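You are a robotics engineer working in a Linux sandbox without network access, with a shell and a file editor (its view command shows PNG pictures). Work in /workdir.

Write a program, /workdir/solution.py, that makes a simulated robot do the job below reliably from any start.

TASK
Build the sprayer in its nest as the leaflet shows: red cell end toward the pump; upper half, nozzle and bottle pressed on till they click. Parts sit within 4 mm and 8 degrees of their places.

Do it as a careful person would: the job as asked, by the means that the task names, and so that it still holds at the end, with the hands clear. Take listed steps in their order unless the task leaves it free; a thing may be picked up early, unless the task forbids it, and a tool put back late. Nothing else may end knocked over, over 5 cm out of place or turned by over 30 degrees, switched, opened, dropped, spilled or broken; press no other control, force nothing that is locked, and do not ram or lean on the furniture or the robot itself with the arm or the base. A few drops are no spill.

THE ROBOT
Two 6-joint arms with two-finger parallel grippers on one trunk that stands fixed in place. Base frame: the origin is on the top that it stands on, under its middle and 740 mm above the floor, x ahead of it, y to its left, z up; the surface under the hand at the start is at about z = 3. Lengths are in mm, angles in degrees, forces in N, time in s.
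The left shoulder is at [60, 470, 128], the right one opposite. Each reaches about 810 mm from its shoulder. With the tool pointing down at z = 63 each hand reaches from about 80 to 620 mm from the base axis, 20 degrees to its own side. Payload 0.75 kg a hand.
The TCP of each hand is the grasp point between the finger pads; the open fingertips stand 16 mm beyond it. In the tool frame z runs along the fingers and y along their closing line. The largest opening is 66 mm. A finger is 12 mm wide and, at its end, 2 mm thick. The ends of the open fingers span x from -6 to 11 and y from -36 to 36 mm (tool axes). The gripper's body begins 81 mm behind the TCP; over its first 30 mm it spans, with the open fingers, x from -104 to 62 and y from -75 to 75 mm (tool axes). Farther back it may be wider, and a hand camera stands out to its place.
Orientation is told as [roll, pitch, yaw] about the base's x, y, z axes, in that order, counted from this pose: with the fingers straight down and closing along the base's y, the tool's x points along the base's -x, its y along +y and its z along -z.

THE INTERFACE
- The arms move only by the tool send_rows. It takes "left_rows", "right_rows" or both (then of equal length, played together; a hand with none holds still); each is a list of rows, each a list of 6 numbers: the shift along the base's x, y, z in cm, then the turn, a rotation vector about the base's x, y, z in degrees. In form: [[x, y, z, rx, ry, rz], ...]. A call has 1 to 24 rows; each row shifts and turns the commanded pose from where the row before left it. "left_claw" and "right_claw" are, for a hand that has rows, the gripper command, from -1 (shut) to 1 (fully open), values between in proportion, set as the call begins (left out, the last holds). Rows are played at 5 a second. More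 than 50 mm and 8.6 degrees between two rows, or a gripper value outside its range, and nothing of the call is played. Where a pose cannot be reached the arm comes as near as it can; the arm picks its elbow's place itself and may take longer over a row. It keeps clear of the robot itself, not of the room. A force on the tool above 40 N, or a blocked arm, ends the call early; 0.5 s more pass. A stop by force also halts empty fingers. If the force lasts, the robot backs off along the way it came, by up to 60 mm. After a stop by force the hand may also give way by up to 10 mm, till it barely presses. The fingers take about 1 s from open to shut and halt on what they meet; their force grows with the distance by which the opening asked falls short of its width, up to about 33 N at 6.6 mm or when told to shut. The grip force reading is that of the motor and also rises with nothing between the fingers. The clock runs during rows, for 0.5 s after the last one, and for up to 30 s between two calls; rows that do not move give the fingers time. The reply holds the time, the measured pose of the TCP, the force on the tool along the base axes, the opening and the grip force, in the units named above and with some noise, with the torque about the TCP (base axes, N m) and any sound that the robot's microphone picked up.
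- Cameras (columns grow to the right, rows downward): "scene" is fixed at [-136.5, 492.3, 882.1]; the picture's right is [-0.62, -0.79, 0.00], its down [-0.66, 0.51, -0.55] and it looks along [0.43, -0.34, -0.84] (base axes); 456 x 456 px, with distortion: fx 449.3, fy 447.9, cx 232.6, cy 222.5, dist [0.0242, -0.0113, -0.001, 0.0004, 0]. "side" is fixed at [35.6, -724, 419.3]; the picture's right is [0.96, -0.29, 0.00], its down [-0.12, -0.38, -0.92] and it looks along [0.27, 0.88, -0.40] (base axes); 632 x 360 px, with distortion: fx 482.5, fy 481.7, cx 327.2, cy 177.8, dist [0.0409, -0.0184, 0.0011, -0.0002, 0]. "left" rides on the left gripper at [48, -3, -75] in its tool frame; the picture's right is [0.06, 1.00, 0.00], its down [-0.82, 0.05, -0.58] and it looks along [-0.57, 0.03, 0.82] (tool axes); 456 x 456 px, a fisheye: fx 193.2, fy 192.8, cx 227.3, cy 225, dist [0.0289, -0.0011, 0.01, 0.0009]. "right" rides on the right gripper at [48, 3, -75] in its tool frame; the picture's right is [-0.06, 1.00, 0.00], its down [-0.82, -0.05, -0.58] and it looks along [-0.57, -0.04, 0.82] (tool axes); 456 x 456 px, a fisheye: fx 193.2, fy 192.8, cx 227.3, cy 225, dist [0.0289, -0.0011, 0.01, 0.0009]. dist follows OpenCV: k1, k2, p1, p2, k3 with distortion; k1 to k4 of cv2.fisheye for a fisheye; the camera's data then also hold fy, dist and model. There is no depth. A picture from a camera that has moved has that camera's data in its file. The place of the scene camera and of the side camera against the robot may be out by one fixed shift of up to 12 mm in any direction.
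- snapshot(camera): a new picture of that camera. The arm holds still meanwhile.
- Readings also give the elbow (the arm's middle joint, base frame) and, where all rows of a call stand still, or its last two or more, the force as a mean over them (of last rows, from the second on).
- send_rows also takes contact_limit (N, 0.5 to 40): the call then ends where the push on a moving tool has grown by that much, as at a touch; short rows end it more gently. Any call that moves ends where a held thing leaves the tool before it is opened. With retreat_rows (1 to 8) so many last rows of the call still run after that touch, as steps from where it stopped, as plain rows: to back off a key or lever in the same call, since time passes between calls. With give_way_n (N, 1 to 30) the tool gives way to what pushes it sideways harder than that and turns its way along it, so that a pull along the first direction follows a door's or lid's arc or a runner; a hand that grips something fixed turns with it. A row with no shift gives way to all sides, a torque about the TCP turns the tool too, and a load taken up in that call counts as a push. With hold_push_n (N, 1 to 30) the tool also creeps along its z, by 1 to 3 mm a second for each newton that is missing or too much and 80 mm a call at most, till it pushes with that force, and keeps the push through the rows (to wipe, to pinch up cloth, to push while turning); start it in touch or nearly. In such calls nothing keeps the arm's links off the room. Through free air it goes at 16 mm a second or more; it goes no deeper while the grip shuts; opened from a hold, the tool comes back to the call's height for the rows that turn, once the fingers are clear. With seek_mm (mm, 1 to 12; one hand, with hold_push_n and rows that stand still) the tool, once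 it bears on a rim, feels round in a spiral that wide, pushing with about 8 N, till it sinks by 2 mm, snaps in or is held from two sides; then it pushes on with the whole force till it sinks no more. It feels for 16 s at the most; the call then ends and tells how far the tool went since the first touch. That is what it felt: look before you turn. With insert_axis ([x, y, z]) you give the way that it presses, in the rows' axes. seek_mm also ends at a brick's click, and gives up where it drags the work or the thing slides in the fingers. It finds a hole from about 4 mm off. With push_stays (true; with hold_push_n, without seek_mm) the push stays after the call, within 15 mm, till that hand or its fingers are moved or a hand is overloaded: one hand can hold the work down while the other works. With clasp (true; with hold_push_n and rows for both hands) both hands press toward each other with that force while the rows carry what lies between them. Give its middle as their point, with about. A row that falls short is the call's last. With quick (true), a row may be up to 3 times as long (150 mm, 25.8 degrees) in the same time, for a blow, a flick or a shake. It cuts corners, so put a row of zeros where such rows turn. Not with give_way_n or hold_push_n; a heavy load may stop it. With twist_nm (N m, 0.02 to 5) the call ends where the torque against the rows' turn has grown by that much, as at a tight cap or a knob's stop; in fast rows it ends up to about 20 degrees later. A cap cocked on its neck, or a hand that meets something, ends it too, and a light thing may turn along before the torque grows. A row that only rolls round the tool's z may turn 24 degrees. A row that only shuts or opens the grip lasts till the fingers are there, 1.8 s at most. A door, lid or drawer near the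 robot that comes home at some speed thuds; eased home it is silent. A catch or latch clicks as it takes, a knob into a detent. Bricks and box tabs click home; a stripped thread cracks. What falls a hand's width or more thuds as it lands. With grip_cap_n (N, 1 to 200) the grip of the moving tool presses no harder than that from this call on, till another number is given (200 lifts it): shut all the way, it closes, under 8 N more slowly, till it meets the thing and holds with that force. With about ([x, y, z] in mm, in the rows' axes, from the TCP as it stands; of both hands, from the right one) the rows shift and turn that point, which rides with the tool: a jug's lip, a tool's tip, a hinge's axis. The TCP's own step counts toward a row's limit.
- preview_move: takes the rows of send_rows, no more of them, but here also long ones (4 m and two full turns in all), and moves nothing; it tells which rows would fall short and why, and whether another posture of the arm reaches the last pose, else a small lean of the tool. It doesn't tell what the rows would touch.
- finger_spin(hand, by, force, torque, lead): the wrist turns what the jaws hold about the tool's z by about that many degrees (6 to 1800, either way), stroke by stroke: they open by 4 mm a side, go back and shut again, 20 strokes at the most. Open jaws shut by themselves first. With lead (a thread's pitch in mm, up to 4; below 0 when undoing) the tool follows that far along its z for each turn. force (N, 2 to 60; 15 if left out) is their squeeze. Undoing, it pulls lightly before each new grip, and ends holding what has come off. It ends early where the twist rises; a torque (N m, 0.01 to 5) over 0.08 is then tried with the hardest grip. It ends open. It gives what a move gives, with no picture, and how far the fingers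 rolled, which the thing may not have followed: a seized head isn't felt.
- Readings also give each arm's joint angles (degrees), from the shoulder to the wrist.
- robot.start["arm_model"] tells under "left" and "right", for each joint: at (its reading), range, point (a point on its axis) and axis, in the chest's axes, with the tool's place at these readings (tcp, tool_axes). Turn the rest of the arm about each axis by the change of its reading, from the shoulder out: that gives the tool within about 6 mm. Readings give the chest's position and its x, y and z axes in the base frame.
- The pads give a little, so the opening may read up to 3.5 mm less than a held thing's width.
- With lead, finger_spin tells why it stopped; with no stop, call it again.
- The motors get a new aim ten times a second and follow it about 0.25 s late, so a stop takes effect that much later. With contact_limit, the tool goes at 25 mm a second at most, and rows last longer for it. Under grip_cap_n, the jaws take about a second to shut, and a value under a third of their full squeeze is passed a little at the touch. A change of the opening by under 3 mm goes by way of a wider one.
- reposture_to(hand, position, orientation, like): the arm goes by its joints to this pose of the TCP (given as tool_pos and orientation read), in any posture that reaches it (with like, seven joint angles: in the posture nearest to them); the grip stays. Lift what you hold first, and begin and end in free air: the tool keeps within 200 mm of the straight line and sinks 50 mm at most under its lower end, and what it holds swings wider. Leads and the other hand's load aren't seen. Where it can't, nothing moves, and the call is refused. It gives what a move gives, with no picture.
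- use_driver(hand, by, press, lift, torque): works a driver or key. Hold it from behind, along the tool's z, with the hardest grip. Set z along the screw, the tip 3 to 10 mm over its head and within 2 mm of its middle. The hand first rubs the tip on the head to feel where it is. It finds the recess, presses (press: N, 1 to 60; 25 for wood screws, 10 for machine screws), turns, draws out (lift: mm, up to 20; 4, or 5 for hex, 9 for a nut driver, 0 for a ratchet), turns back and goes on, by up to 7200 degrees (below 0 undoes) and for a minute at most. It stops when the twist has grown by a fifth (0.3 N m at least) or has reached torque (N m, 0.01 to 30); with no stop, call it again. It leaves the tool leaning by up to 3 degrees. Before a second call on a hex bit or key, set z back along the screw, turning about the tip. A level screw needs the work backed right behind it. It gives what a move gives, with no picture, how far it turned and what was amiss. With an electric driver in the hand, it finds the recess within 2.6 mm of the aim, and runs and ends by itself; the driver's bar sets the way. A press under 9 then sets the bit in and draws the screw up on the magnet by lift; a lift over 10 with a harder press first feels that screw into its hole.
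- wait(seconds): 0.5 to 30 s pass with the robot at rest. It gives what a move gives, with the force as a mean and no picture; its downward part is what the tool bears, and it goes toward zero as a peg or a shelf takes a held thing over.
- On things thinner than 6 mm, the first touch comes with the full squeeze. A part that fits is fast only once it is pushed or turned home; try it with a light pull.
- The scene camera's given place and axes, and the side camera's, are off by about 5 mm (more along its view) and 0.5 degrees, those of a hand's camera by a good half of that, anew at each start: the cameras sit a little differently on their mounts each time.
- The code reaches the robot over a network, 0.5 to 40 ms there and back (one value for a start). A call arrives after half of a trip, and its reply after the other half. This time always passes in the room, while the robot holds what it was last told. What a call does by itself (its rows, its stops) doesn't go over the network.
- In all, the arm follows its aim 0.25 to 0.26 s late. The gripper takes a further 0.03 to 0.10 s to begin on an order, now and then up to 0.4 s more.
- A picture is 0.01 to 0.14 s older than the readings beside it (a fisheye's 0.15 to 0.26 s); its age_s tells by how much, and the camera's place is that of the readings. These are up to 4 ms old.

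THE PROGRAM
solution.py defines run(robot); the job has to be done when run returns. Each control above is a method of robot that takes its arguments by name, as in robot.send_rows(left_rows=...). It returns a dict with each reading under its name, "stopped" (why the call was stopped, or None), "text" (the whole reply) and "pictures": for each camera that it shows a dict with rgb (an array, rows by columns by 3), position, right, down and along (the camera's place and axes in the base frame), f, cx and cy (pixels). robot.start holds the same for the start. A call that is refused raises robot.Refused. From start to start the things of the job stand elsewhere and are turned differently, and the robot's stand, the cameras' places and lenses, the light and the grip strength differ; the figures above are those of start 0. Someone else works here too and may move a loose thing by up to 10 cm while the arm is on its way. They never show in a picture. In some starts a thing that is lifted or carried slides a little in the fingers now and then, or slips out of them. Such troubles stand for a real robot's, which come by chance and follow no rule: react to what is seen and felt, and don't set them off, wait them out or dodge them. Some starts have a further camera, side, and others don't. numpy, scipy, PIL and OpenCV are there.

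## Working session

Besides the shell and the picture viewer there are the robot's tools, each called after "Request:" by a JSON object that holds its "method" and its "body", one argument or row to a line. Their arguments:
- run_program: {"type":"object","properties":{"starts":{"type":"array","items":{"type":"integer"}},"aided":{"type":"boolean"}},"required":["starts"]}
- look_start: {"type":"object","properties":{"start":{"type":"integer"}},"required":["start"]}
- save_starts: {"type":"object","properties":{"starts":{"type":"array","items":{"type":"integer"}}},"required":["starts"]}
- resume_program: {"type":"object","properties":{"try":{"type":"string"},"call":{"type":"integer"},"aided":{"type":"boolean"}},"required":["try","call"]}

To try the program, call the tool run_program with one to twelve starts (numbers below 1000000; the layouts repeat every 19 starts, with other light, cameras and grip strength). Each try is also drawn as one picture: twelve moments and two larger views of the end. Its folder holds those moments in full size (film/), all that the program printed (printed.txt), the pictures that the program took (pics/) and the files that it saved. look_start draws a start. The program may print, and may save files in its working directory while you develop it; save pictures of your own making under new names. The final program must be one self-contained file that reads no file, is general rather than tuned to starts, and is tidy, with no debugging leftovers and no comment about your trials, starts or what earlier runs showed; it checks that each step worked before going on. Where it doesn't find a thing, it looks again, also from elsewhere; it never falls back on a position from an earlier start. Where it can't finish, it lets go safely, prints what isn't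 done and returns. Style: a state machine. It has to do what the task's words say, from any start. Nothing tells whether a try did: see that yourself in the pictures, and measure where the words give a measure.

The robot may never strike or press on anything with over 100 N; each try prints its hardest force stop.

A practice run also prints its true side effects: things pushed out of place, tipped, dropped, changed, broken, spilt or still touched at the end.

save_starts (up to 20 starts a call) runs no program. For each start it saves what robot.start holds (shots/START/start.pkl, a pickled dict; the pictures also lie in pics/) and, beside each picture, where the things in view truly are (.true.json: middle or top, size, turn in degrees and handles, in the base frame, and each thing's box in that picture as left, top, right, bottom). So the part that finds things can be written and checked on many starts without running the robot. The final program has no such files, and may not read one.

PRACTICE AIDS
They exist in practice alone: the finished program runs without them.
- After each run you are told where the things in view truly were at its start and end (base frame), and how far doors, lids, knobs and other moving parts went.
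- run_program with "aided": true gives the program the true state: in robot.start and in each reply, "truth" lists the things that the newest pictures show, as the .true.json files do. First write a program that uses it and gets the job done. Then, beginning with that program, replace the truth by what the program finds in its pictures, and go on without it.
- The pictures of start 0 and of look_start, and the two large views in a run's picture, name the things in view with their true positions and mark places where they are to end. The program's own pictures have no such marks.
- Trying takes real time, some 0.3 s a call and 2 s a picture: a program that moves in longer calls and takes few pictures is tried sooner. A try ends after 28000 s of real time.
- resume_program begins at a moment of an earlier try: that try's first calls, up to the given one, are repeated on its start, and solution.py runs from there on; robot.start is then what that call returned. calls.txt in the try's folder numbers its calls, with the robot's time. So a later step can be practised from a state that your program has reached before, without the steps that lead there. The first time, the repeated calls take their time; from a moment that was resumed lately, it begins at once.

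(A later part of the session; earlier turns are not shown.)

```bash
cd /workdir && cat src/c_*.py
```

```text
# ---------------------------------------------------------------- pictures and what they tell

class View:
    """One picture of a hand's fisheye camera."""

    def __init__(self, picture):
        self.rgb = cv2.GaussianBlur(picture['rgb'].astype(np.float32), (0, 0), 0.5)
        self.focal = np.array([picture['f'], picture['fy']])
        self.centre = np.array([picture['cx'], picture['cy']])
        self.dist = np.array(picture['dist'])
        u, _, v = np.linalg.svd(np.array([picture['right'], picture['down'], picture['along']]).T)
        self.told = frame(picture['position'])
        self.told[:3, :3] = u @ v
        self.pose = self.told
        red, green, blue = cv2.split(self.rgb + 8)
        cool = 2 * (blue - red) / (blue + red)
        self.tints = {'dark': -np.log(red + green + blue + 70), 'white': blue / 128, 'shell': blue / 128,
                      'grey': cool, 'blue': cool, 'pale': blue / 128 + 3 * cool, 'cream': red / 128 - 2 * cool,
                      'cell': (red + blue - 2 * green) / 250, 'any': cv2.merge([green / 128, cool * 2])}

    def pixels(self, points):
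        local = carry(inv(self.pose), points)
        off = np.maximum(norm(local[..., :2]), 1e-9)
        angle = np.arctan2(off, local[..., 2])
        bent = angle * np.polyval(np.r_[self.dist[::-1], 1], angle ** 2)
        return self.centre + self.focal * local[..., :2] * (bent / off)[..., None]

    def covers(self, pixels):
        """Whether pixels lie in the lens's circle and above the gripper's body."""
        return (norm(pixels - self.centre) < 1.1 * self.focal[0]) & (pixels[..., 1] < self.centre[1] + 0.6 * self.focal[1])

    def edges(self, pixels, normals, tints, span):
        """How far along each normal the nearest clear fall of its tint lies; nan where there is none."""
        steps = np.arange(-span - 1, span + 1.01, 0.5)
        found = np.full(len(pixels), np.nan)
        for tint in set(tints):
            i = np.flatnonzero(tints == tint)
            line = pixels[i, None] + normals[i, None] * steps[None, :, None]
            side = normals[i, None, ::-1] * [1, -1]
            level = sum(cv2.remap(self.tints[tint], (line + k * side).astype(np.float32), None, cv2.INTER_LINEAR)
                        for k in (-1, 0, 1)) / 3
            fall = level[:, :-2] - level[:, 2:]
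            fall = (norm(fall) if tint == 'any' else fall) * self.covers(line[:, 1:-1])
            peak = (fall[:, 1:-1] >= fall[:, :-2]) & (fall[:, 1:-1] >= fall[:, 2:])
            merit = np.where(peak, fall[:, 1:-1], 0) * np.exp(-0.5 * (steps[2:-2] / (0.8 * span)) ** 2)
            row, j = np.arange(len(i)), merit.argmax(1)
            a, b, c = fall[row, j], fall[row, j + 1], fall[row, j + 2]
            fine = np.clip(0.5 * (a - c) / np.minimum(a - 2 * b + c, -1e-9), -0.5, 0.5)
            found[i] = np.where(merit[row, j] > 0.04, steps[j + 2] + 0.5 * fine, np.nan)
        return found

    def sample(self, tint, points, blocked):
        """A tint at rows of points in space; nan where the picture does not show them."""
        pixels = self.pixels(points).astype(np.float32)
        shows = self.covers(pixels) & ~blocked(points.reshape(-1, 3)).reshape(points.shape[:2])
        return np.where(shows, cv2.remap(self.tints[tint], pixels, None, cv2.INTER_LINEAR), np.nan)

    def slopes(self, tint, ground):
        """For sixteen headings, how clearly a tint falls that way at each point of a level grid."""
        pixels = self.pixels(ground).astype(np.float32)
        headings = np.arange(16) * math.pi / 8
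        fall = np.zeros((16, *ground.shape[:2]), np.float32)
        for plane in cv2.split(self.tints[tint]):
            plane = cv2.GaussianBlur(plane, (0, 0), 0.8)
            steep = np.hypot(*[cv2.Sobel(plane, -1, *order) for order in ((1, 0), (0, 1))]) / 8
            steep, level = [cv2.remap(image, pixels, None, cv2.INTER_LINEAR) for image in (steep, plane)]
            bearing = np.arctan2(-cv2.Sobel(level, -1, 1, 0), -cv2.Sobel(level, -1, 0, 1))
            agree = np.cos(bearing - headings[:, None, None].astype(np.float32))
            agree = np.abs(agree) if tint == 'any' else np.maximum(agree, 0)
            fall = np.maximum(fall, agree ** 8 * np.clip(steep / 0.04 - 0.2, 0, 1))
        return np.array([cv2.dilate(image, np.ones((3, 3))) for image in fall * self.covers(pixels)])

    def spot(self, shape, rest, blocked, turns=None, count=6):
        """The poses, with their merits, at which the outline of a body lying like `rest` best matches the picture."""
        points, out, tints = shape.from_above(rest)
        middle = points.mean(0)
        radius = norm(points[:, :2] - middle[:2]).max()
        step = float(np.clip(radius / 22, 1.2, 3))
        cells = int(min(1.25 * self.pose[2, 3] + radius / 2, 200 * step) / step)
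        x, y = np.meshgrid(*[self.pose[axis, 3] + np.arange(-cells, cells + 1) * step for axis in (0, 1)], indexing='ij')
        ground = np.dstack([x, y, 0 * x + middle[2]])
        coarse = ground[::4, ::4]
        hidden = blocked(coarse.reshape(-1, 3)).reshape(coarse.shape[:2]) | ~self.covers(self.pixels(coarse))
        hidden = np.kron(hidden, np.ones((4, 4), bool))[:len(x), :len(x)]
        pad = int(radius / step) + 2
        falls = {tint: np.pad(np.where(hidden, np.float32(0.2), self.slopes(tint, ground)), ((0, 0), (pad, pad), (pad, pad)),
                              constant_values=0.2) for tint in set(tints)}
        best, turned = np.zeros(x.shape, np.float32), np.zeros(x.shape)
        for turn in np.arange(*(turns or (0, 360)), min(2 * step / radius / RAD, 8)):
            swing = spin(z=turn)
            offsets = (carry(swing, points - middle)[:, :2] / step).round().astype(int) + pad
            sectors = ((np.arctan2(out[:, 1], out[:, 0]) / RAD + turn) / 22.5).round().astype(int) % 16
            merit = np.zeros(x.shape, np.float32)
            for (i, j), sector, tint in zip(offsets, sectors, tints):
                merit += falls[tint][sector, i:i + len(x), j:j + len(x)]
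            turned[merit > best], best = turn, np.maximum(merit, best)
        found = []
        for _ in range(count):
            i, j = np.unravel_index(cv2.GaussianBlur(best, (0, 0), 0.6).argmax(), best.shape)
            found.append((float(best[i, j]) / len(points), frame(ground[i, j], (0, 0, turned[i, j])) @ frame(-middle) @ rest))
            best[norm(ground - ground[i, j]) < 0.4 * radius] = 0
        return found


def support(normals):
    """How firmly edge points with these normals pin an outline down, both ways across the picture."""
    return math.sqrt(np.linalg.det(normals.T @ normals + 0.01 * len(normals) * np.eye(2)))


class Thing:
    """A body with its believed pose: in the base frame, or in the tool frame of the arm that holds it."""

    def __init__(self, name, shape, world):
        self.name, self.shape = name, shape
        self.own, self.holder, self.known = np.eye(4), None, False
        self.freedom, self.bed, self.least = np.ones(6), None, 0.0
        self.slot = world.enlist(np.ones(6))

    @property
    def pose(self):
        return self.holder.pose() @ self.own if self.holder else self.own

    def state(self):
        return self.own

    def restore(self, state, change):
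        self.own = state @ frame(change[:3], change[3:])


class World:
    """One Kalman filter over the poses of all things and the errors of both arms' readings."""

    def __init__(self):
        self.cov = np.zeros((0, 0))
        self.things, self.arms, self.clicks = [], [], 0

    def enlist(self, doubt):
        start = len(self.cov)
        self.cov = np.pad(self.cov, (0, len(doubt)))
        slot = np.arange(start, len(self.cov))
        self.cov[slot, slot] = np.square(doubt)
        return slot

    def add(self, name, shape):
        self.things.append(Thing(name, shape, self))
        return self.things[-1]

    def suppose(self, thing, pose, doubt, holder=None):
        """Believe a new pose, with this doubt along and about the thing's own axes."""
        thing.own, thing.holder, thing.known = pose, holder, True
        self.cov[thing.slot] = self.cov[:, thing.slot] = 0
        self.loosen(thing, doubt)

    def loosen(self, thing, doubt):
        self.cov[thing.slot, thing.slot] += np.square(doubt * thing.freedom)

    def hinge(self, thing, angle, doubt):
        """Believe that a held thing has swung between the pads by about this angle, and may have slid along them."""
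        pad, axis = thing.holder.grip.point, thing.own[1, :3]
        thing.own = thing.own @ frame(pad, axis * angle) @ frame(-pad)
        slides = np.c_[thing.own[[0, 2], :3], np.zeros((2, 3))] / 2
        ways = np.vstack([slides, np.r_[np.cross(pad, axis) * RAD, axis]]) * thing.freedom * doubt
        self.cov[np.ix_(thing.slot, thing.slot)] += ways.T @ ways

    def outline(self, view, thing, poses):
        """The points of a thing's outline that should show as edges, with their outward directions and tints.

        Also gives what share of the whole outline they are.
        """
        eye, pose = view.pose[:3, 3], poses[thing]
        size = np.ptp(thing.shape.points, axis=0).max() / norm(carry(pose, thing.shape.points.mean(0)) - eye)
        points, out, solids = thing.shape.outline(carry(inv(pose), eye), np.clip(size / 25, 0.008, 0.03))
        points, out, tints = carry(pose, points), out @ pose[:3, :3].T, thing.shape.tints[solids]
        probes, cues = points + out * 0.006 * norm(points - eye)[:, None], tints.astype(object)
        if thing.holder:
            cues[tints == 'white'] = 'any'

        def shown(other, among):
            back, margin = inv(poses[other]), 1.2 if other is not thing and other.holder else 0.0
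            depth = other.shape.pierced(carry(back, eye), carry(back, probes[among]), margin)
            alike = (tints[among, None] == other.shape.tints) & np.isfinite(depth) & (other is thing or not thing.holder)
            on_grey = np.isfinite(depth.min(1)) & (other.shape.tints[depth.argmin(1)] == 'grey')
            cues[among[on_grey & (tints[among] == 'shell')]] = 'cream'
            return among[~(alike | (depth < 1)).any(1)]
        whole = shown(thing, np.arange(len(points)))
        shows = whole[view.covers(view.pixels(points[whole]))]
        for other in poses:
            if other is not thing and other is not thing.bed:
                shows = shown(other, shows)
        return (points[shows], out[shows], cues[shows]), len(shows) / max(len(whole), 1)

    def equations(self, view, arm, thing, sample, span, hint=None):
        """Misfits of a thing's outline in pixels, and how they change with each of the filter's unknowns."""
        points, out, tints = sample
        pixels = view.pixels(points)
        slope = np.stack([view.pixels(points + 0.1 * axis) - pixels for axis in np.eye(3)], 1) / 0.1
        run = np.einsum('ni,nij->nj', np.cross(out, unit(points - view.pose[:3, 3])), slope)
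        normals = unit(run[:, ::-1] * [1, -1])
        normals *= np.sign(np.einsum('ni,nij,nj->n', out, slope, normals))[:, None]
        if hint is None:
            misfit = view.edges(pixels, normals, tints, span)
        else:
            misfit = ((view.pixels(carry(view.pose @ hint @ inv(thing.pose), points)) - pixels) * normals).sum(1)
        pull = np.einsum('nij,nj->ni', slope, normals)
        rows = np.zeros((len(points), len(self.cov)))
        pose = thing.pose
        rows[:, thing.slot] = np.c_[pull @ pose[:3, :3], np.cross(points - pose[:3, 3], pull) @ pose[:3, :3] * RAD]
        for mover, sign in ((arm, -1), (thing.holder, 1)):
            if mover and thing.holder is not arm:
                rows[:, mover.slot] = sign * np.c_[pull, np.cross(points - mover.pose()[:3, 3], pull) * RAD] @ mover.error_map()
        view.last = pixels  #DEV
        return misfit, rows, normals

    def fit(self, view, arm, things, hints=None):
        """Fit the things' outlines to a picture. Gives for each the share of its visible outline that was
        found, and the share that is visible. Hints are rough poses in the camera's frame to start from.
        """
        owners = self.things + self.arms
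        states = [owner.state() for owner in owners]
        change, size = np.zeros(len(self.cov)), len(self.cov)
        scores, info = {}, np.zeros((size, size))
        spans = {}
        for shrink in (8,) * 2 * bool(hints) + (1, 1, 0.7, 0.5, 0.35, 0.25, 0.15, 0, 0):
            view.pose = arm.pose() @ arm.mount
            poses = {thing: thing.pose for thing in self.things if thing.known}
            info, pull = np.zeros((size, size)), np.zeros(size)
            view.marks = []  #DEV
            for thing in things:
                sample, visible = self.outline(view, thing, poses)
                if len(sample[0]) < 8 or visible < thing.least:
                    scores[thing] = (0.0, 0.0)
                    continue
                if thing not in spans:
                    rows = self.equations(view, arm, thing, sample, 2)[1]
                    spans[thing] = min(2.5 * np.sqrt(((rows @ self.cov) * rows).sum(1).mean()), 14)
                span = 2 + shrink * spans[thing]
                misfit, rows, normals = self.equations(view, arm, thing, sample, span, hints[thing] if shrink > 1 else None)
                view.marks.append((view.last, misfit))  #DEV
                scores[thing] = (support(normals[np.abs(misfit) < 1]) / support(normals), visible)
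                spread, misfit = span / 4, np.nan_to_num(misfit, nan=1e3)
                weight = (1 + (misfit / spread) ** 2) ** -1.5 / min(spread, 4) ** 2 * min(0.3, 30 / len(misfit))
                info += rows.T @ (rows * weight[:, None])
                pull += rows.T @ (weight * misfit)
            change = self.cov @ np.linalg.solve(np.eye(size) + info @ self.cov, pull + info @ change)
            for owner, state in zip(owners, states):
                owner.restore(state, change[owner.slot])
        cov = np.linalg.solve(np.eye(size) + self.cov @ info, self.cov)
        self.cov = (cov + cov.T) / 2
        view.pose = arm.pose() @ arm.mount
        return scores

    def listen(self, reply):
        """Keep count of the latches that are engaged."""
        heard = str(reply.get('heard'))
        self.clicks += heard.count('snap') - heard.count('pop')
        if reply.get('heard'): dbg('   HEARD', heard, self.clicks)  #DEV

    def memo(self):
        return self.cov.copy(), [owner.state() for owner in self.things + self.arms]

    def recall(self, memo):
        self.cov = memo[0].copy()
        for owner, state in zip(self.things + self.arms, memo[1]):
            owner.restore(state, np.zeros(len(owner.slot)))
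```

```bash
cd /workdir && cat src/d_*.py src/e_*.py
```

```text
# ---------------------------------------------------------------- the arms

class Trouble(Exception):
    """A step did not go as it should."""


class Arm:
    """One arm: its kinematics, the errors of its readings, and moves that allow for its joints' friction."""

    JOINTS = [0, 1, 3, 4, 5, 6]
    DRIFT = np.array([1.2, 1.2, 1.2, 0.4, 0.4, 0.4])

    def __init__(self, robot, side, world):
        self.robot, self.side, self.world = robot, side, world
        start, model = robot.start, robot.start['arm_model'][side]
        chest = np.array(start['chest position']).round()
        self.zero = np.array(model['at'])[self.JOINTS]
        self.range = np.array(model['range'])[self.JOINTS]
        self.pivots = np.array(model['point'])[self.JOINTS] + chest
        self.axes = unit(np.array(model['axis'])[self.JOINTS])
        u, _, v = np.linalg.svd(np.array(model['tool_axes']).T)
        self.rest = frame(np.array(model['tcp']) + chest)
        self.rest[:3, :3] = u @ v
        self.q, self.aim, self.sag = self.zero.copy(), self.zero.copy(), np.zeros(6)
        self.error = np.zeros(12)
        self.slot = world.enlist(np.r_[np.full(6, 1.3), self.DRIFT])
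        world.arms.append(self)
        self.fingers = world.add(side + ' fingers', None)
        world.suppose(self.fingers, np.eye(4), np.zeros(6), self)
        self.opening, self.held, self.grip, self.hold = None, None, None, None
        self.take(start)
        self.told_mount = inv(self.chain(self.q)[0]) @ View(start['pictures'][side]).told
        self.mount = self.told_mount

    @property
    def friction(self):
        """By how many degrees each joint trails its command; the shoulder's friction grows with the reach."""
        reach = norm(self.chain(self.q)[0][:2, 3] - self.pivots[0, :2])
        return np.array([0.15, 0.15 + 0.00135 * reach, 0.31, 0.16, 0.16, 0.15])

    def chain(self, q):
        """The tool's pose at these joint angles, and its change per degree of each joint."""
        link, pivots, axes = np.eye(4), [], []
        for pivot, axis, angle in zip(self.pivots, self.axes, q - self.zero):
            pivots.append(carry(link, pivot))
            axes.append(link[:3, :3] @ axis)
            joint = frame(turn=axis * angle)
            joint[:3, 3] = pivot - joint[:3, :3] @ pivot
            link = link @ joint
        tool = link @ self.rest
        return tool, np.c_[np.cross(axes, tool[:3, 3] - pivots) * RAD, axes].T

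    def solve(self, tool, q):
        """Joint angles near q that give this pose by the readings, or None."""
        weight = np.array([1, 1, 1, 3, 3, 3.0])
        for _ in range(30):
            now, slope = self.chain(q)
            miss, slope = gap(tool, now) * weight, slope * weight[:, None]
            if norm(miss) < 0.005:
                return q
            step = np.linalg.solve(slope.T @ slope + 0.002 * np.eye(6), slope.T @ miss)
            q = q + step * min(1, 25 / np.abs(step).max())
        return None

    def posture(self, tool, margin=0.0):
        """Joint angles, well inside the arm's reach and clear of the stand, that truly put the tool at this pose, or None."""
        tool = moved(tool, -self.error[6:])
        out, now = tool[:3, 3] - 200 * tool[:3, 2] - self.pivots[1], self.rest[:3, 3] - self.pivots[1]
        if out[0] < 10 and abs(out[1]) > 410 and out[1] * self.pivots[0, 1] < 0:
            return None
        q = self.zero.copy()
        q[0] += (math.atan2(out[1], out[0]) - math.atan2(now[1], now[0])) / RAD * self.axes[0, 2]
        now, slope = self.chain(q)
        q[5] += gap(tool, now)[3:] @ slope[3:, 5]
        q = self.solve(tool, q)
        if q is None:
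            return None
        q = (q - self.error[:6] + 180) % 360 - 180
        low = np.maximum(self.range[:, 0] + 3, [-180, -180, 19, -100, 15, -180]) + margin * np.array([1, 1, 3.5, 1, 1, 1])
        fold = min(109 + norm(tool[:2, 3] - self.pivots[0, :2]) / 4, 160)
        high = np.minimum(self.range[:, 1] - 3, [180, 180, fold, 100, 180, 180]) - margin
        return q if (q > low).all() and (q < high).all() else None

    def pose(self, q=None):
        """Where the tool truly is, now or at other readings."""
        return moved(self.chain((self.q if q is None else q) + self.error[:6])[0], self.error[6:])

    def error_map(self):
        return np.c_[self.chain(self.q + self.error[:6])[1], np.eye(6)]

    def state(self):
        return self.error

    def restore(self, state, change):
        self.error = state + change

    def arrive(self, q):
        """Take a new reading of the posture; what was known of the local error fades with the way gone."""
        way, self.q = gap(self.chain(q)[0], self.chain(self.q)[0]), q
        keep = math.exp(-(norm(way[:3]) + 2 * norm(way[3:])) / 200)
        local, cov = self.slot[6:], self.world.cov
        self.error = self.error * np.repeat([1, keep], 6)
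        cov[local] *= keep
        cov[:, local] *= keep
        cov[local, local] += self.DRIFT ** 2 * (1 - keep ** 2)

    def take(self, reply):
        """Take in a reply; the readings of the joints and of the tool's pose make up for each other's rounding."""
        tool = frame(reply[self.side + '_tool_pos'])
        tool[:3, :3] = Rotation.from_euler('xyz', reply[self.side + '_orientation'], degrees=True).as_matrix()
        q = np.array(reply[self.side + '_joint angles'])[self.JOINTS]
        rough, slope = self.chain(q)
        self.arrive(q + np.linalg.solve(slope.T @ slope + 1.5 * np.eye(6), slope.T @ gap(tool @ DOWN, rough)))
        self.force = np.array(reply.get(self.side + '_mean force', reply[self.side + '_wrist_force']))
        self.world.listen(reply)
        opening = reply[self.side + '_opening']
        if self.opening is None or abs(opening - self.opening) > 0.3:
            self.opening, self.fingers.shape = opening, finger_shape(opening)

    def snap(self):
        reply = self.robot.snapshot(camera=self.side)
        self.world.listen(reply)
        view = View(reply['pictures'][self.side])
        q = self.solve(view.told @ inv(self.told_mount), self.q)
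        self.arrive(self.q if q is None else q)
        local = self.slot[6:]
        self.world.cov[local, local] += (self.DRIFT * 0.25) ** 2
        view.pose = self.pose() @ self.mount
        return view

    def sync(self):
        """Make the commanded pose a known one: where the tool is now."""
        tool = self.chain(self.q)[0]
        turn = Rotation.from_matrix((tool @ DOWN)[:3, :3]).as_euler('xyz', degrees=True)
        self.aim = self.q.copy()
        self.take(self.robot.reposture_to(hand=self.side, position=tool[:3, 3].tolist(), orientation=turn.tolist(),
                                          like=np.insert(self.q, 2, 0).tolist()))

    def play(self, aims, still=0, opening=None):
        """Command these joint angles one after the other, then stand still for some rows."""
        aims = [self.aim] + [q for a, b in zip([self.aim] + aims, aims) for q in self.ramp(a, b)]
        poses = [self.chain(q)[0] for q in aims]
        rows = [(gap(b, a) * [0.1, 0.1, 0.1, 1, 1, 1]).tolist() for a, b in zip(poses, poses[1:])] + [[0.0] * 6] * still
        claw = {} if opening is None else {self.side + '_claw': float(np.clip(opening / 33 - 1, -1, 1))}
        for first in range(0, len(rows), 24):
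            reply = self.robot.send_rows(**{self.side + '_rows': rows[first:first + 24]}, **claw)
            self.take(reply)
            if reply['stopped'] or 'out of reach' in reply['text']:
                dbg('CUT', self.side, reply['stopped'], [l for l in reply['text'].split('\n') if 'reach' in l])  #DEV
                self.sync()
                if not reply['stopped']:
                    self.play([aims[max(np.argmin(norm(np.array(aims) - self.q)) - 2, 0)]], 2)
                raise Trouble('the %s arm was stopped: %s' % (self.side, reply['stopped'] or 'out of reach'))
        self.aim = aims[-1]

    def line(self, start, goal, stride=35.0):
        """Joint angles on the way from one posture to another, with the tool on a straight line."""
        first = self.chain(start)[0]
        way = self.chain(goal)[0][:3, 3] - first[:3, 3]
        count = math.ceil(max(norm(way) / stride, np.abs(goal - start).max() / (stride / 5), 1))
        path = []
        for share in np.arange(1, count + 1) / count:
            q = start + (goal - start) * share
            tool = self.chain(q)[0]
            tool[:3, 3] = first[:3, 3] + way * share
            straight = self.solve(tool, q)
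            path.append(q if straight is None else straight)
        return path

    def follow(self, path, still=0, learn=0.6, opening=None):
        """Lead the joints along a path, each one ahead by its friction; learn their sag from what is left."""
        aims, slack, friction = [], self.aim - self.q - self.sag, self.friction
        for before, q in zip([self.q] + path, path):
            slack = np.where(np.abs(q - before) > 0.02, friction * np.sign(q - before), slack)
            aims.append(q + self.sag + slack)
        self.play(aims, still, opening)
        self.sag = self.sag + learn * np.clip(path[-1] - self.q, -2, 2)

    def ramp(self, start, end):
        """Joint aims from one to another, in steps that fit in a row."""
        way = gap(self.chain(end)[0], self.chain(start)[0])
        count = math.ceil(max(norm(way[:3]) / 46, norm(way[3:]) / 8, 1))
        return [start + (end - start) * share for share in np.arange(1, count + 1) / count]

    def trim(self, tool, weight):
        """One small move toward a pose, made with those joints alone that are worth breaking loose."""
        slope = self.error_map()[:, :6] * weight[:, None]
        miss = gap(tool, self.pose()) * weight
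        best = None
        for choice in range(1, 64):
            loose = (choice >> np.arange(6)) & 1 > 0
            step = np.zeros(6)
            step[loose] = np.linalg.lstsq(slope[:, loose], miss, rcond=None)[0]
            cost = np.sum((miss - slope @ step) ** 2) + np.sum((0.1 * slope[:, loose]) ** 2)
            if best is None or cost < best[0]:
                best = cost, loose, step
        _, loose, step = best
        goal = self.q + step
        self.play([np.where(loose, goal + self.sag + self.friction * np.sign(step), self.aim)], 1)
        self.sag = self.sag + 0.35 * np.clip(goal - self.q, -0.8, 0.8) * loose

    def settle(self, tool, within, weight=(1, 1, 0.3, 0.4, 0.4, 0.4), tries=10):
        """Trim until the tool is this near to a pose, or bears on something."""
        weight = np.array(weight)
        for i in range(tries):
            if norm(gap(tool, self.pose()) * weight) < within * (1 + i / tries) or self.force[2] > 12:
                break
            self.trim(tool, weight)
        dbg('   settle', i, gap(tool, self.pose()).round(1))  #DEV

    def go(self, tool, stride=35.0, still=0, **options):
        goal = self.posture(tool)
        if goal is None:
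            raise Trouble('a pose is out of the %s arm\'s reach' % self.side)
        self.follow(self.line(self.q, goal, stride), still, **options)

    def sweep(self, height):
        """The step that lifts the tool by this much along the arc about the shoulder."""
        arc = self.error_map()[:, 1]
        return arc / arc[2] * height

    def touch_down(self, depth, force):
        """Lower the tool by the shoulder alone, so that no other joint strays, till it bears with this force."""
        start, idle = self.pose()[2, 3], self.force[2]
        aim = self.aim.copy()
        aim[1] = max(aim[1], self.q[1] + self.sag[1] + 0.35)
        while start - self.pose()[2, 3] < depth:
            before, aim = self.pose()[2, 3], aim + [0, 0.27, 0, 0, 0, 0]
            self.play([aim], 2)
            lag = (aim - self.q - self.sag)[1] - self.friction[1]
            if before - self.pose()[2, 3] < 0.4 and (self.force[2] - max(idle, 1) > force and lag > 0.1 or lag > 0.15 * force):
                break
        dbg('   touch', round(start - self.pose()[2, 3], 1), 'F', round(idle, 1), self.force[2], 'lag', (aim - self.q - self.sag)[1].round(1))  #DEV

    def ease(self, still=1, opening=None):
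        """Stop pressing."""
        slack = np.clip(self.aim - self.q - self.sag, -0.6 * self.friction, 0.6 * self.friction)
        self.play([self.q + self.sag + slack], still, opening)


# ---------------------------------------------------------------- the parts, their grips and their places

FINGERTIP = np.array([3, 0, 15.4])


class Grip:
    """Where the pads meet a part, in its own frame. With yaw 0 they close along its y; the hand may lean about that."""

    LEANS = (0, 10, -10, 20, -20, 30, -30, 38, -38, 45, -45)

    def __init__(self, point, width, yaw=0.0, bite=4.0, room=9.0, cost=0.0, leans=LEANS, flips=(0, 180)):
        self.point, self.width, self.yaw, self.bite, self.room = np.array(point), width, yaw, bite, room
        self.cost, self.leans, self.flips = cost, leans, flips

    def tools(self):
        """Each pose of the tool that makes this grip, with how awkward it is."""
        for flip in self.flips:
            for lean in self.leans:
                yield (frame(self.point, (0, 0, self.yaw)) @ spin(y=lean) @ spin(z=flip) @ DOWN
                       @ frame((0, 0, self.bite) - FINGERTIP), self.cost + abs(lean) / 10)


def handle_grips(height):
    grips = [Grip((x, 9.5 - 0.05 * x, height), 15, -3, room=10, cost=0.5 + abs(x + 84) / 30) for x in (-84, -108)]
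    grips += [Grip((x, 70.6 - 0.056 * x, height), 35, -3.2, room=9, cost=abs(x + 66) / 30) for x in (-66, -88, -110)]
    return grips + [Grip((-142.3, 40, height), 14.5, 90, room=10, cost=3.5)]


def crest(view, pose, blocked, tint, stations, radius):
    """A tint along some lines on the side of a round body that faces the camera."""
    eye = carry(inv(pose), view.pose[:3, 3])
    angles = math.atan2(eye[2], eye[1]) + np.arange(-42, 43, 14) * RAD
    points = [[[x, radius * math.cos(angle), radius * math.sin(angle)] for x in stations] for angle in angles]
    return view.sample(tint, carry(pose, points), blocked)


def red_end(view, pose, blocked):
    level = np.median(crest(view, pose, blocked, 'blue', (-19, -8, 3, 18, 21), 7), 0)
    return (level[:3].min() - level[3:].max()) / 0.5


def black_ring(view, pose, blocked):
    """A narrow dark ring on an even white head, behind an even motor."""
    x = np.arange(-24, 28, 0.5)
    level = np.log(crest(view, pose, blocked, 'white', x, 12.5) + 0.05)
    motor, head, ring, cap = [level[:, among] for among in (x < -4, (x > 5) & (x < 17), abs(x - 21) < 2.5, x > 23)]
    uneven = np.abs(motor[:, 8:] + motor[:, :-8] - 2 * motor[:, 4:-4]).max() + head.std(1).max()
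    return np.median(np.minimum(head.mean(1), cap.max(1)) - ring.min(1)) / (0.16 + 3 * uneven)


def pipes(view, pose, blocked):
    """How well the edges of the pump's two pipes, which stand off its axis, match the picture."""
    eye = carry(inv(pose), view.pose[:3, 3])
    points, out, solids = PIPES.outline(eye, 0.005)
    shows = ~(PIPES.pierced(eye, points + 0.8 * out) < 1).any(1) & ~blocked(carry(pose, points))
    pixels, tints = view.pixels(carry(pose, points[shows])), PIPES.tints[solids[shows]]
    normals = unit(view.pixels(carry(pose, (points + 0.1 * out)[shows])) - pixels)
    misfit = np.nan_to_num(view.edges(pixels, normals, tints, 2), nan=9)
    shifts = np.array(list(itertools.product(np.linspace(-1.2, 1.2, 7), repeat=2)))
    hits = np.exp(-2 * (misfit - shifts @ normals.T) ** 2) - 0.3
    return (hits @ np.where(tints == 'white', 2, 1) - 2 * norm(shifts) ** 2).max()


def roughness(view, pose, blocked, height):
    lines = [[[x, y, height] for y in np.arange(-90, 45, 3.0)] for x in (-14, -7, 0, 7, 14)]
    steps = np.abs(np.diff(np.log(view.sample('white', carry(pose, lines), blocked) + 0.05)))
    steps = steps[np.isfinite(steps)]
    return np.percentile(steps, 60) if len(steps) > 60 else np.nan


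def ribs(view, pose, blocked):
    return roughness(view, pose, blocked, -8) / 0.022


def smooth_back(view, pose, blocked):
    return 0.022 / (roughness(view, pose, blocked, 17) + 1e-3)


class Part:
    """What is known of a part beforehand.

    seat: its pose in the lower half's frame; free: how far back from there it is clear of everything;
    drop: how far above it is let go; entry: the way it is pushed on; stock: its pose on the tray, in the nest's frame;
    ledge: a shift from its seat to level ground beside its groove, and how much higher it stands there;
    rest: how it lies on a level surface; axis: the axis that it is round about;
    mark: a test, passed above 1, that tells it and its direction from what has the same outline.
    """

    def __init__(self, name, shape, seat, grips, free, rest, drop=0.0, entry=None, stock=None, ledge=None, axis=None,
                 mark=None):
        self.name, self.shape, self.seat, self.grips, self.free, self.rest = name, shape, seat, grips, free, rest
        self.drop, self.entry, self.stock, self.ledge, self.axis, self.mark = drop, entry, stock, ledge, axis, mark


def lying(height, *turn):
    return frame((0, 0, height), turn or (0, 0, 0))


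def rod_grips(width, bite, shift):
    return [Grip((x, 0, 0), width, bite=bite, room=room, cost=abs(x) / shift + (9 - room) / 5)
            for x in (0, shift, -shift) for room in (9, 4)]


HOUSING_IN_NEST = frame((58.2, -0.2, 27.5))
PARTS = {part.name: part for part in [
    Part('lower half', LOWER, frame(), handle_grips(-6.5), 20, lying(20.5, 0, -2.45, 0), mark=ribs),
    Part('cell', CELL, frame((-98.7, 79.6, -5)), rod_grips(13, 3.5, 9), 12, lying(7.2), drop=7.5, axis=0, mark=red_end),
    Part('pump', PUMP, frame((0, 12, 0), (0, 0, -90)), rod_grips(24, 4, 12), 13, lying(12), drop=5.5, axis=0,
         mark=black_ring),
    Part('collar', COLLAR, frame((-26.9, -57.9, 0)), [Grip((0, 0, 7), 22.6, 90, room=6)], 10, lying(13.2), axis=0,
         stock=frame((-55, -241.7, 20)), ledge=((4.7, 0, 0), 2.6)),
    Part('muzzle plate', MUZZLE, frame((0, -95.4, 0)), [Grip((0, 0, 11), 4.9, bite=4.5, room=7)], 10, lying(17),
         stock=frame((109.8, -277.7, 23.3)), ledge=((0, 4.6, 0), 1.85)),
    Part('switch panel', PANEL, frame((0, 94.8, 0)), [Grip((0, 0, 11), 6, bite=4.5, room=7)], 10, lying(17),
         stock=frame((109.9, -204.3, 23.3)), ledge=((0, 12.7, 0), -2.5)),
    Part('upper half', UPPER, frame(), handle_grips(7), 12, lying(0), mark=smooth_back),
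    Part('nozzle', NOZZLE, frame((0, -107.5, 0)), [Grip((0, -1, 0), 17.5, 90, bite=1.2, room=7, leans=(-17,), flips=(180,))],
         19, lying(8.5), entry=np.array([0, 1, 0]), axis=1, stock=frame((48.9, -307.5, 15.3))),
    Part('bottle', BOTTLE, frame((-73, -57.2, 0.3)), [Grip((-5, 0, 0), 36, bite=6)], 23, lying(18),
         entry=np.array([1, 0, 0]), axis=0, stock=frame((-46.1, -302.8, 24.3))),
]}
PRESS_POINTS = [(-38, 38, 13.4), (0, -55, 19.6), (0, 70, 19.6), (-110, 78, 13.4), (-5, 10, 19.6)]
BODY = [(x, side * y) for x, y in ((62, 35), (25, 75), (0, 25), (-30, 75), (-67, 57), (-104, 40)) for side in (-1, 0, 1)]
HAND = np.vstack([[(x, y, z) for x, y in BODY for z in (-81, -111)], box(-40, 40, -40, 40, -220, -220)])
```

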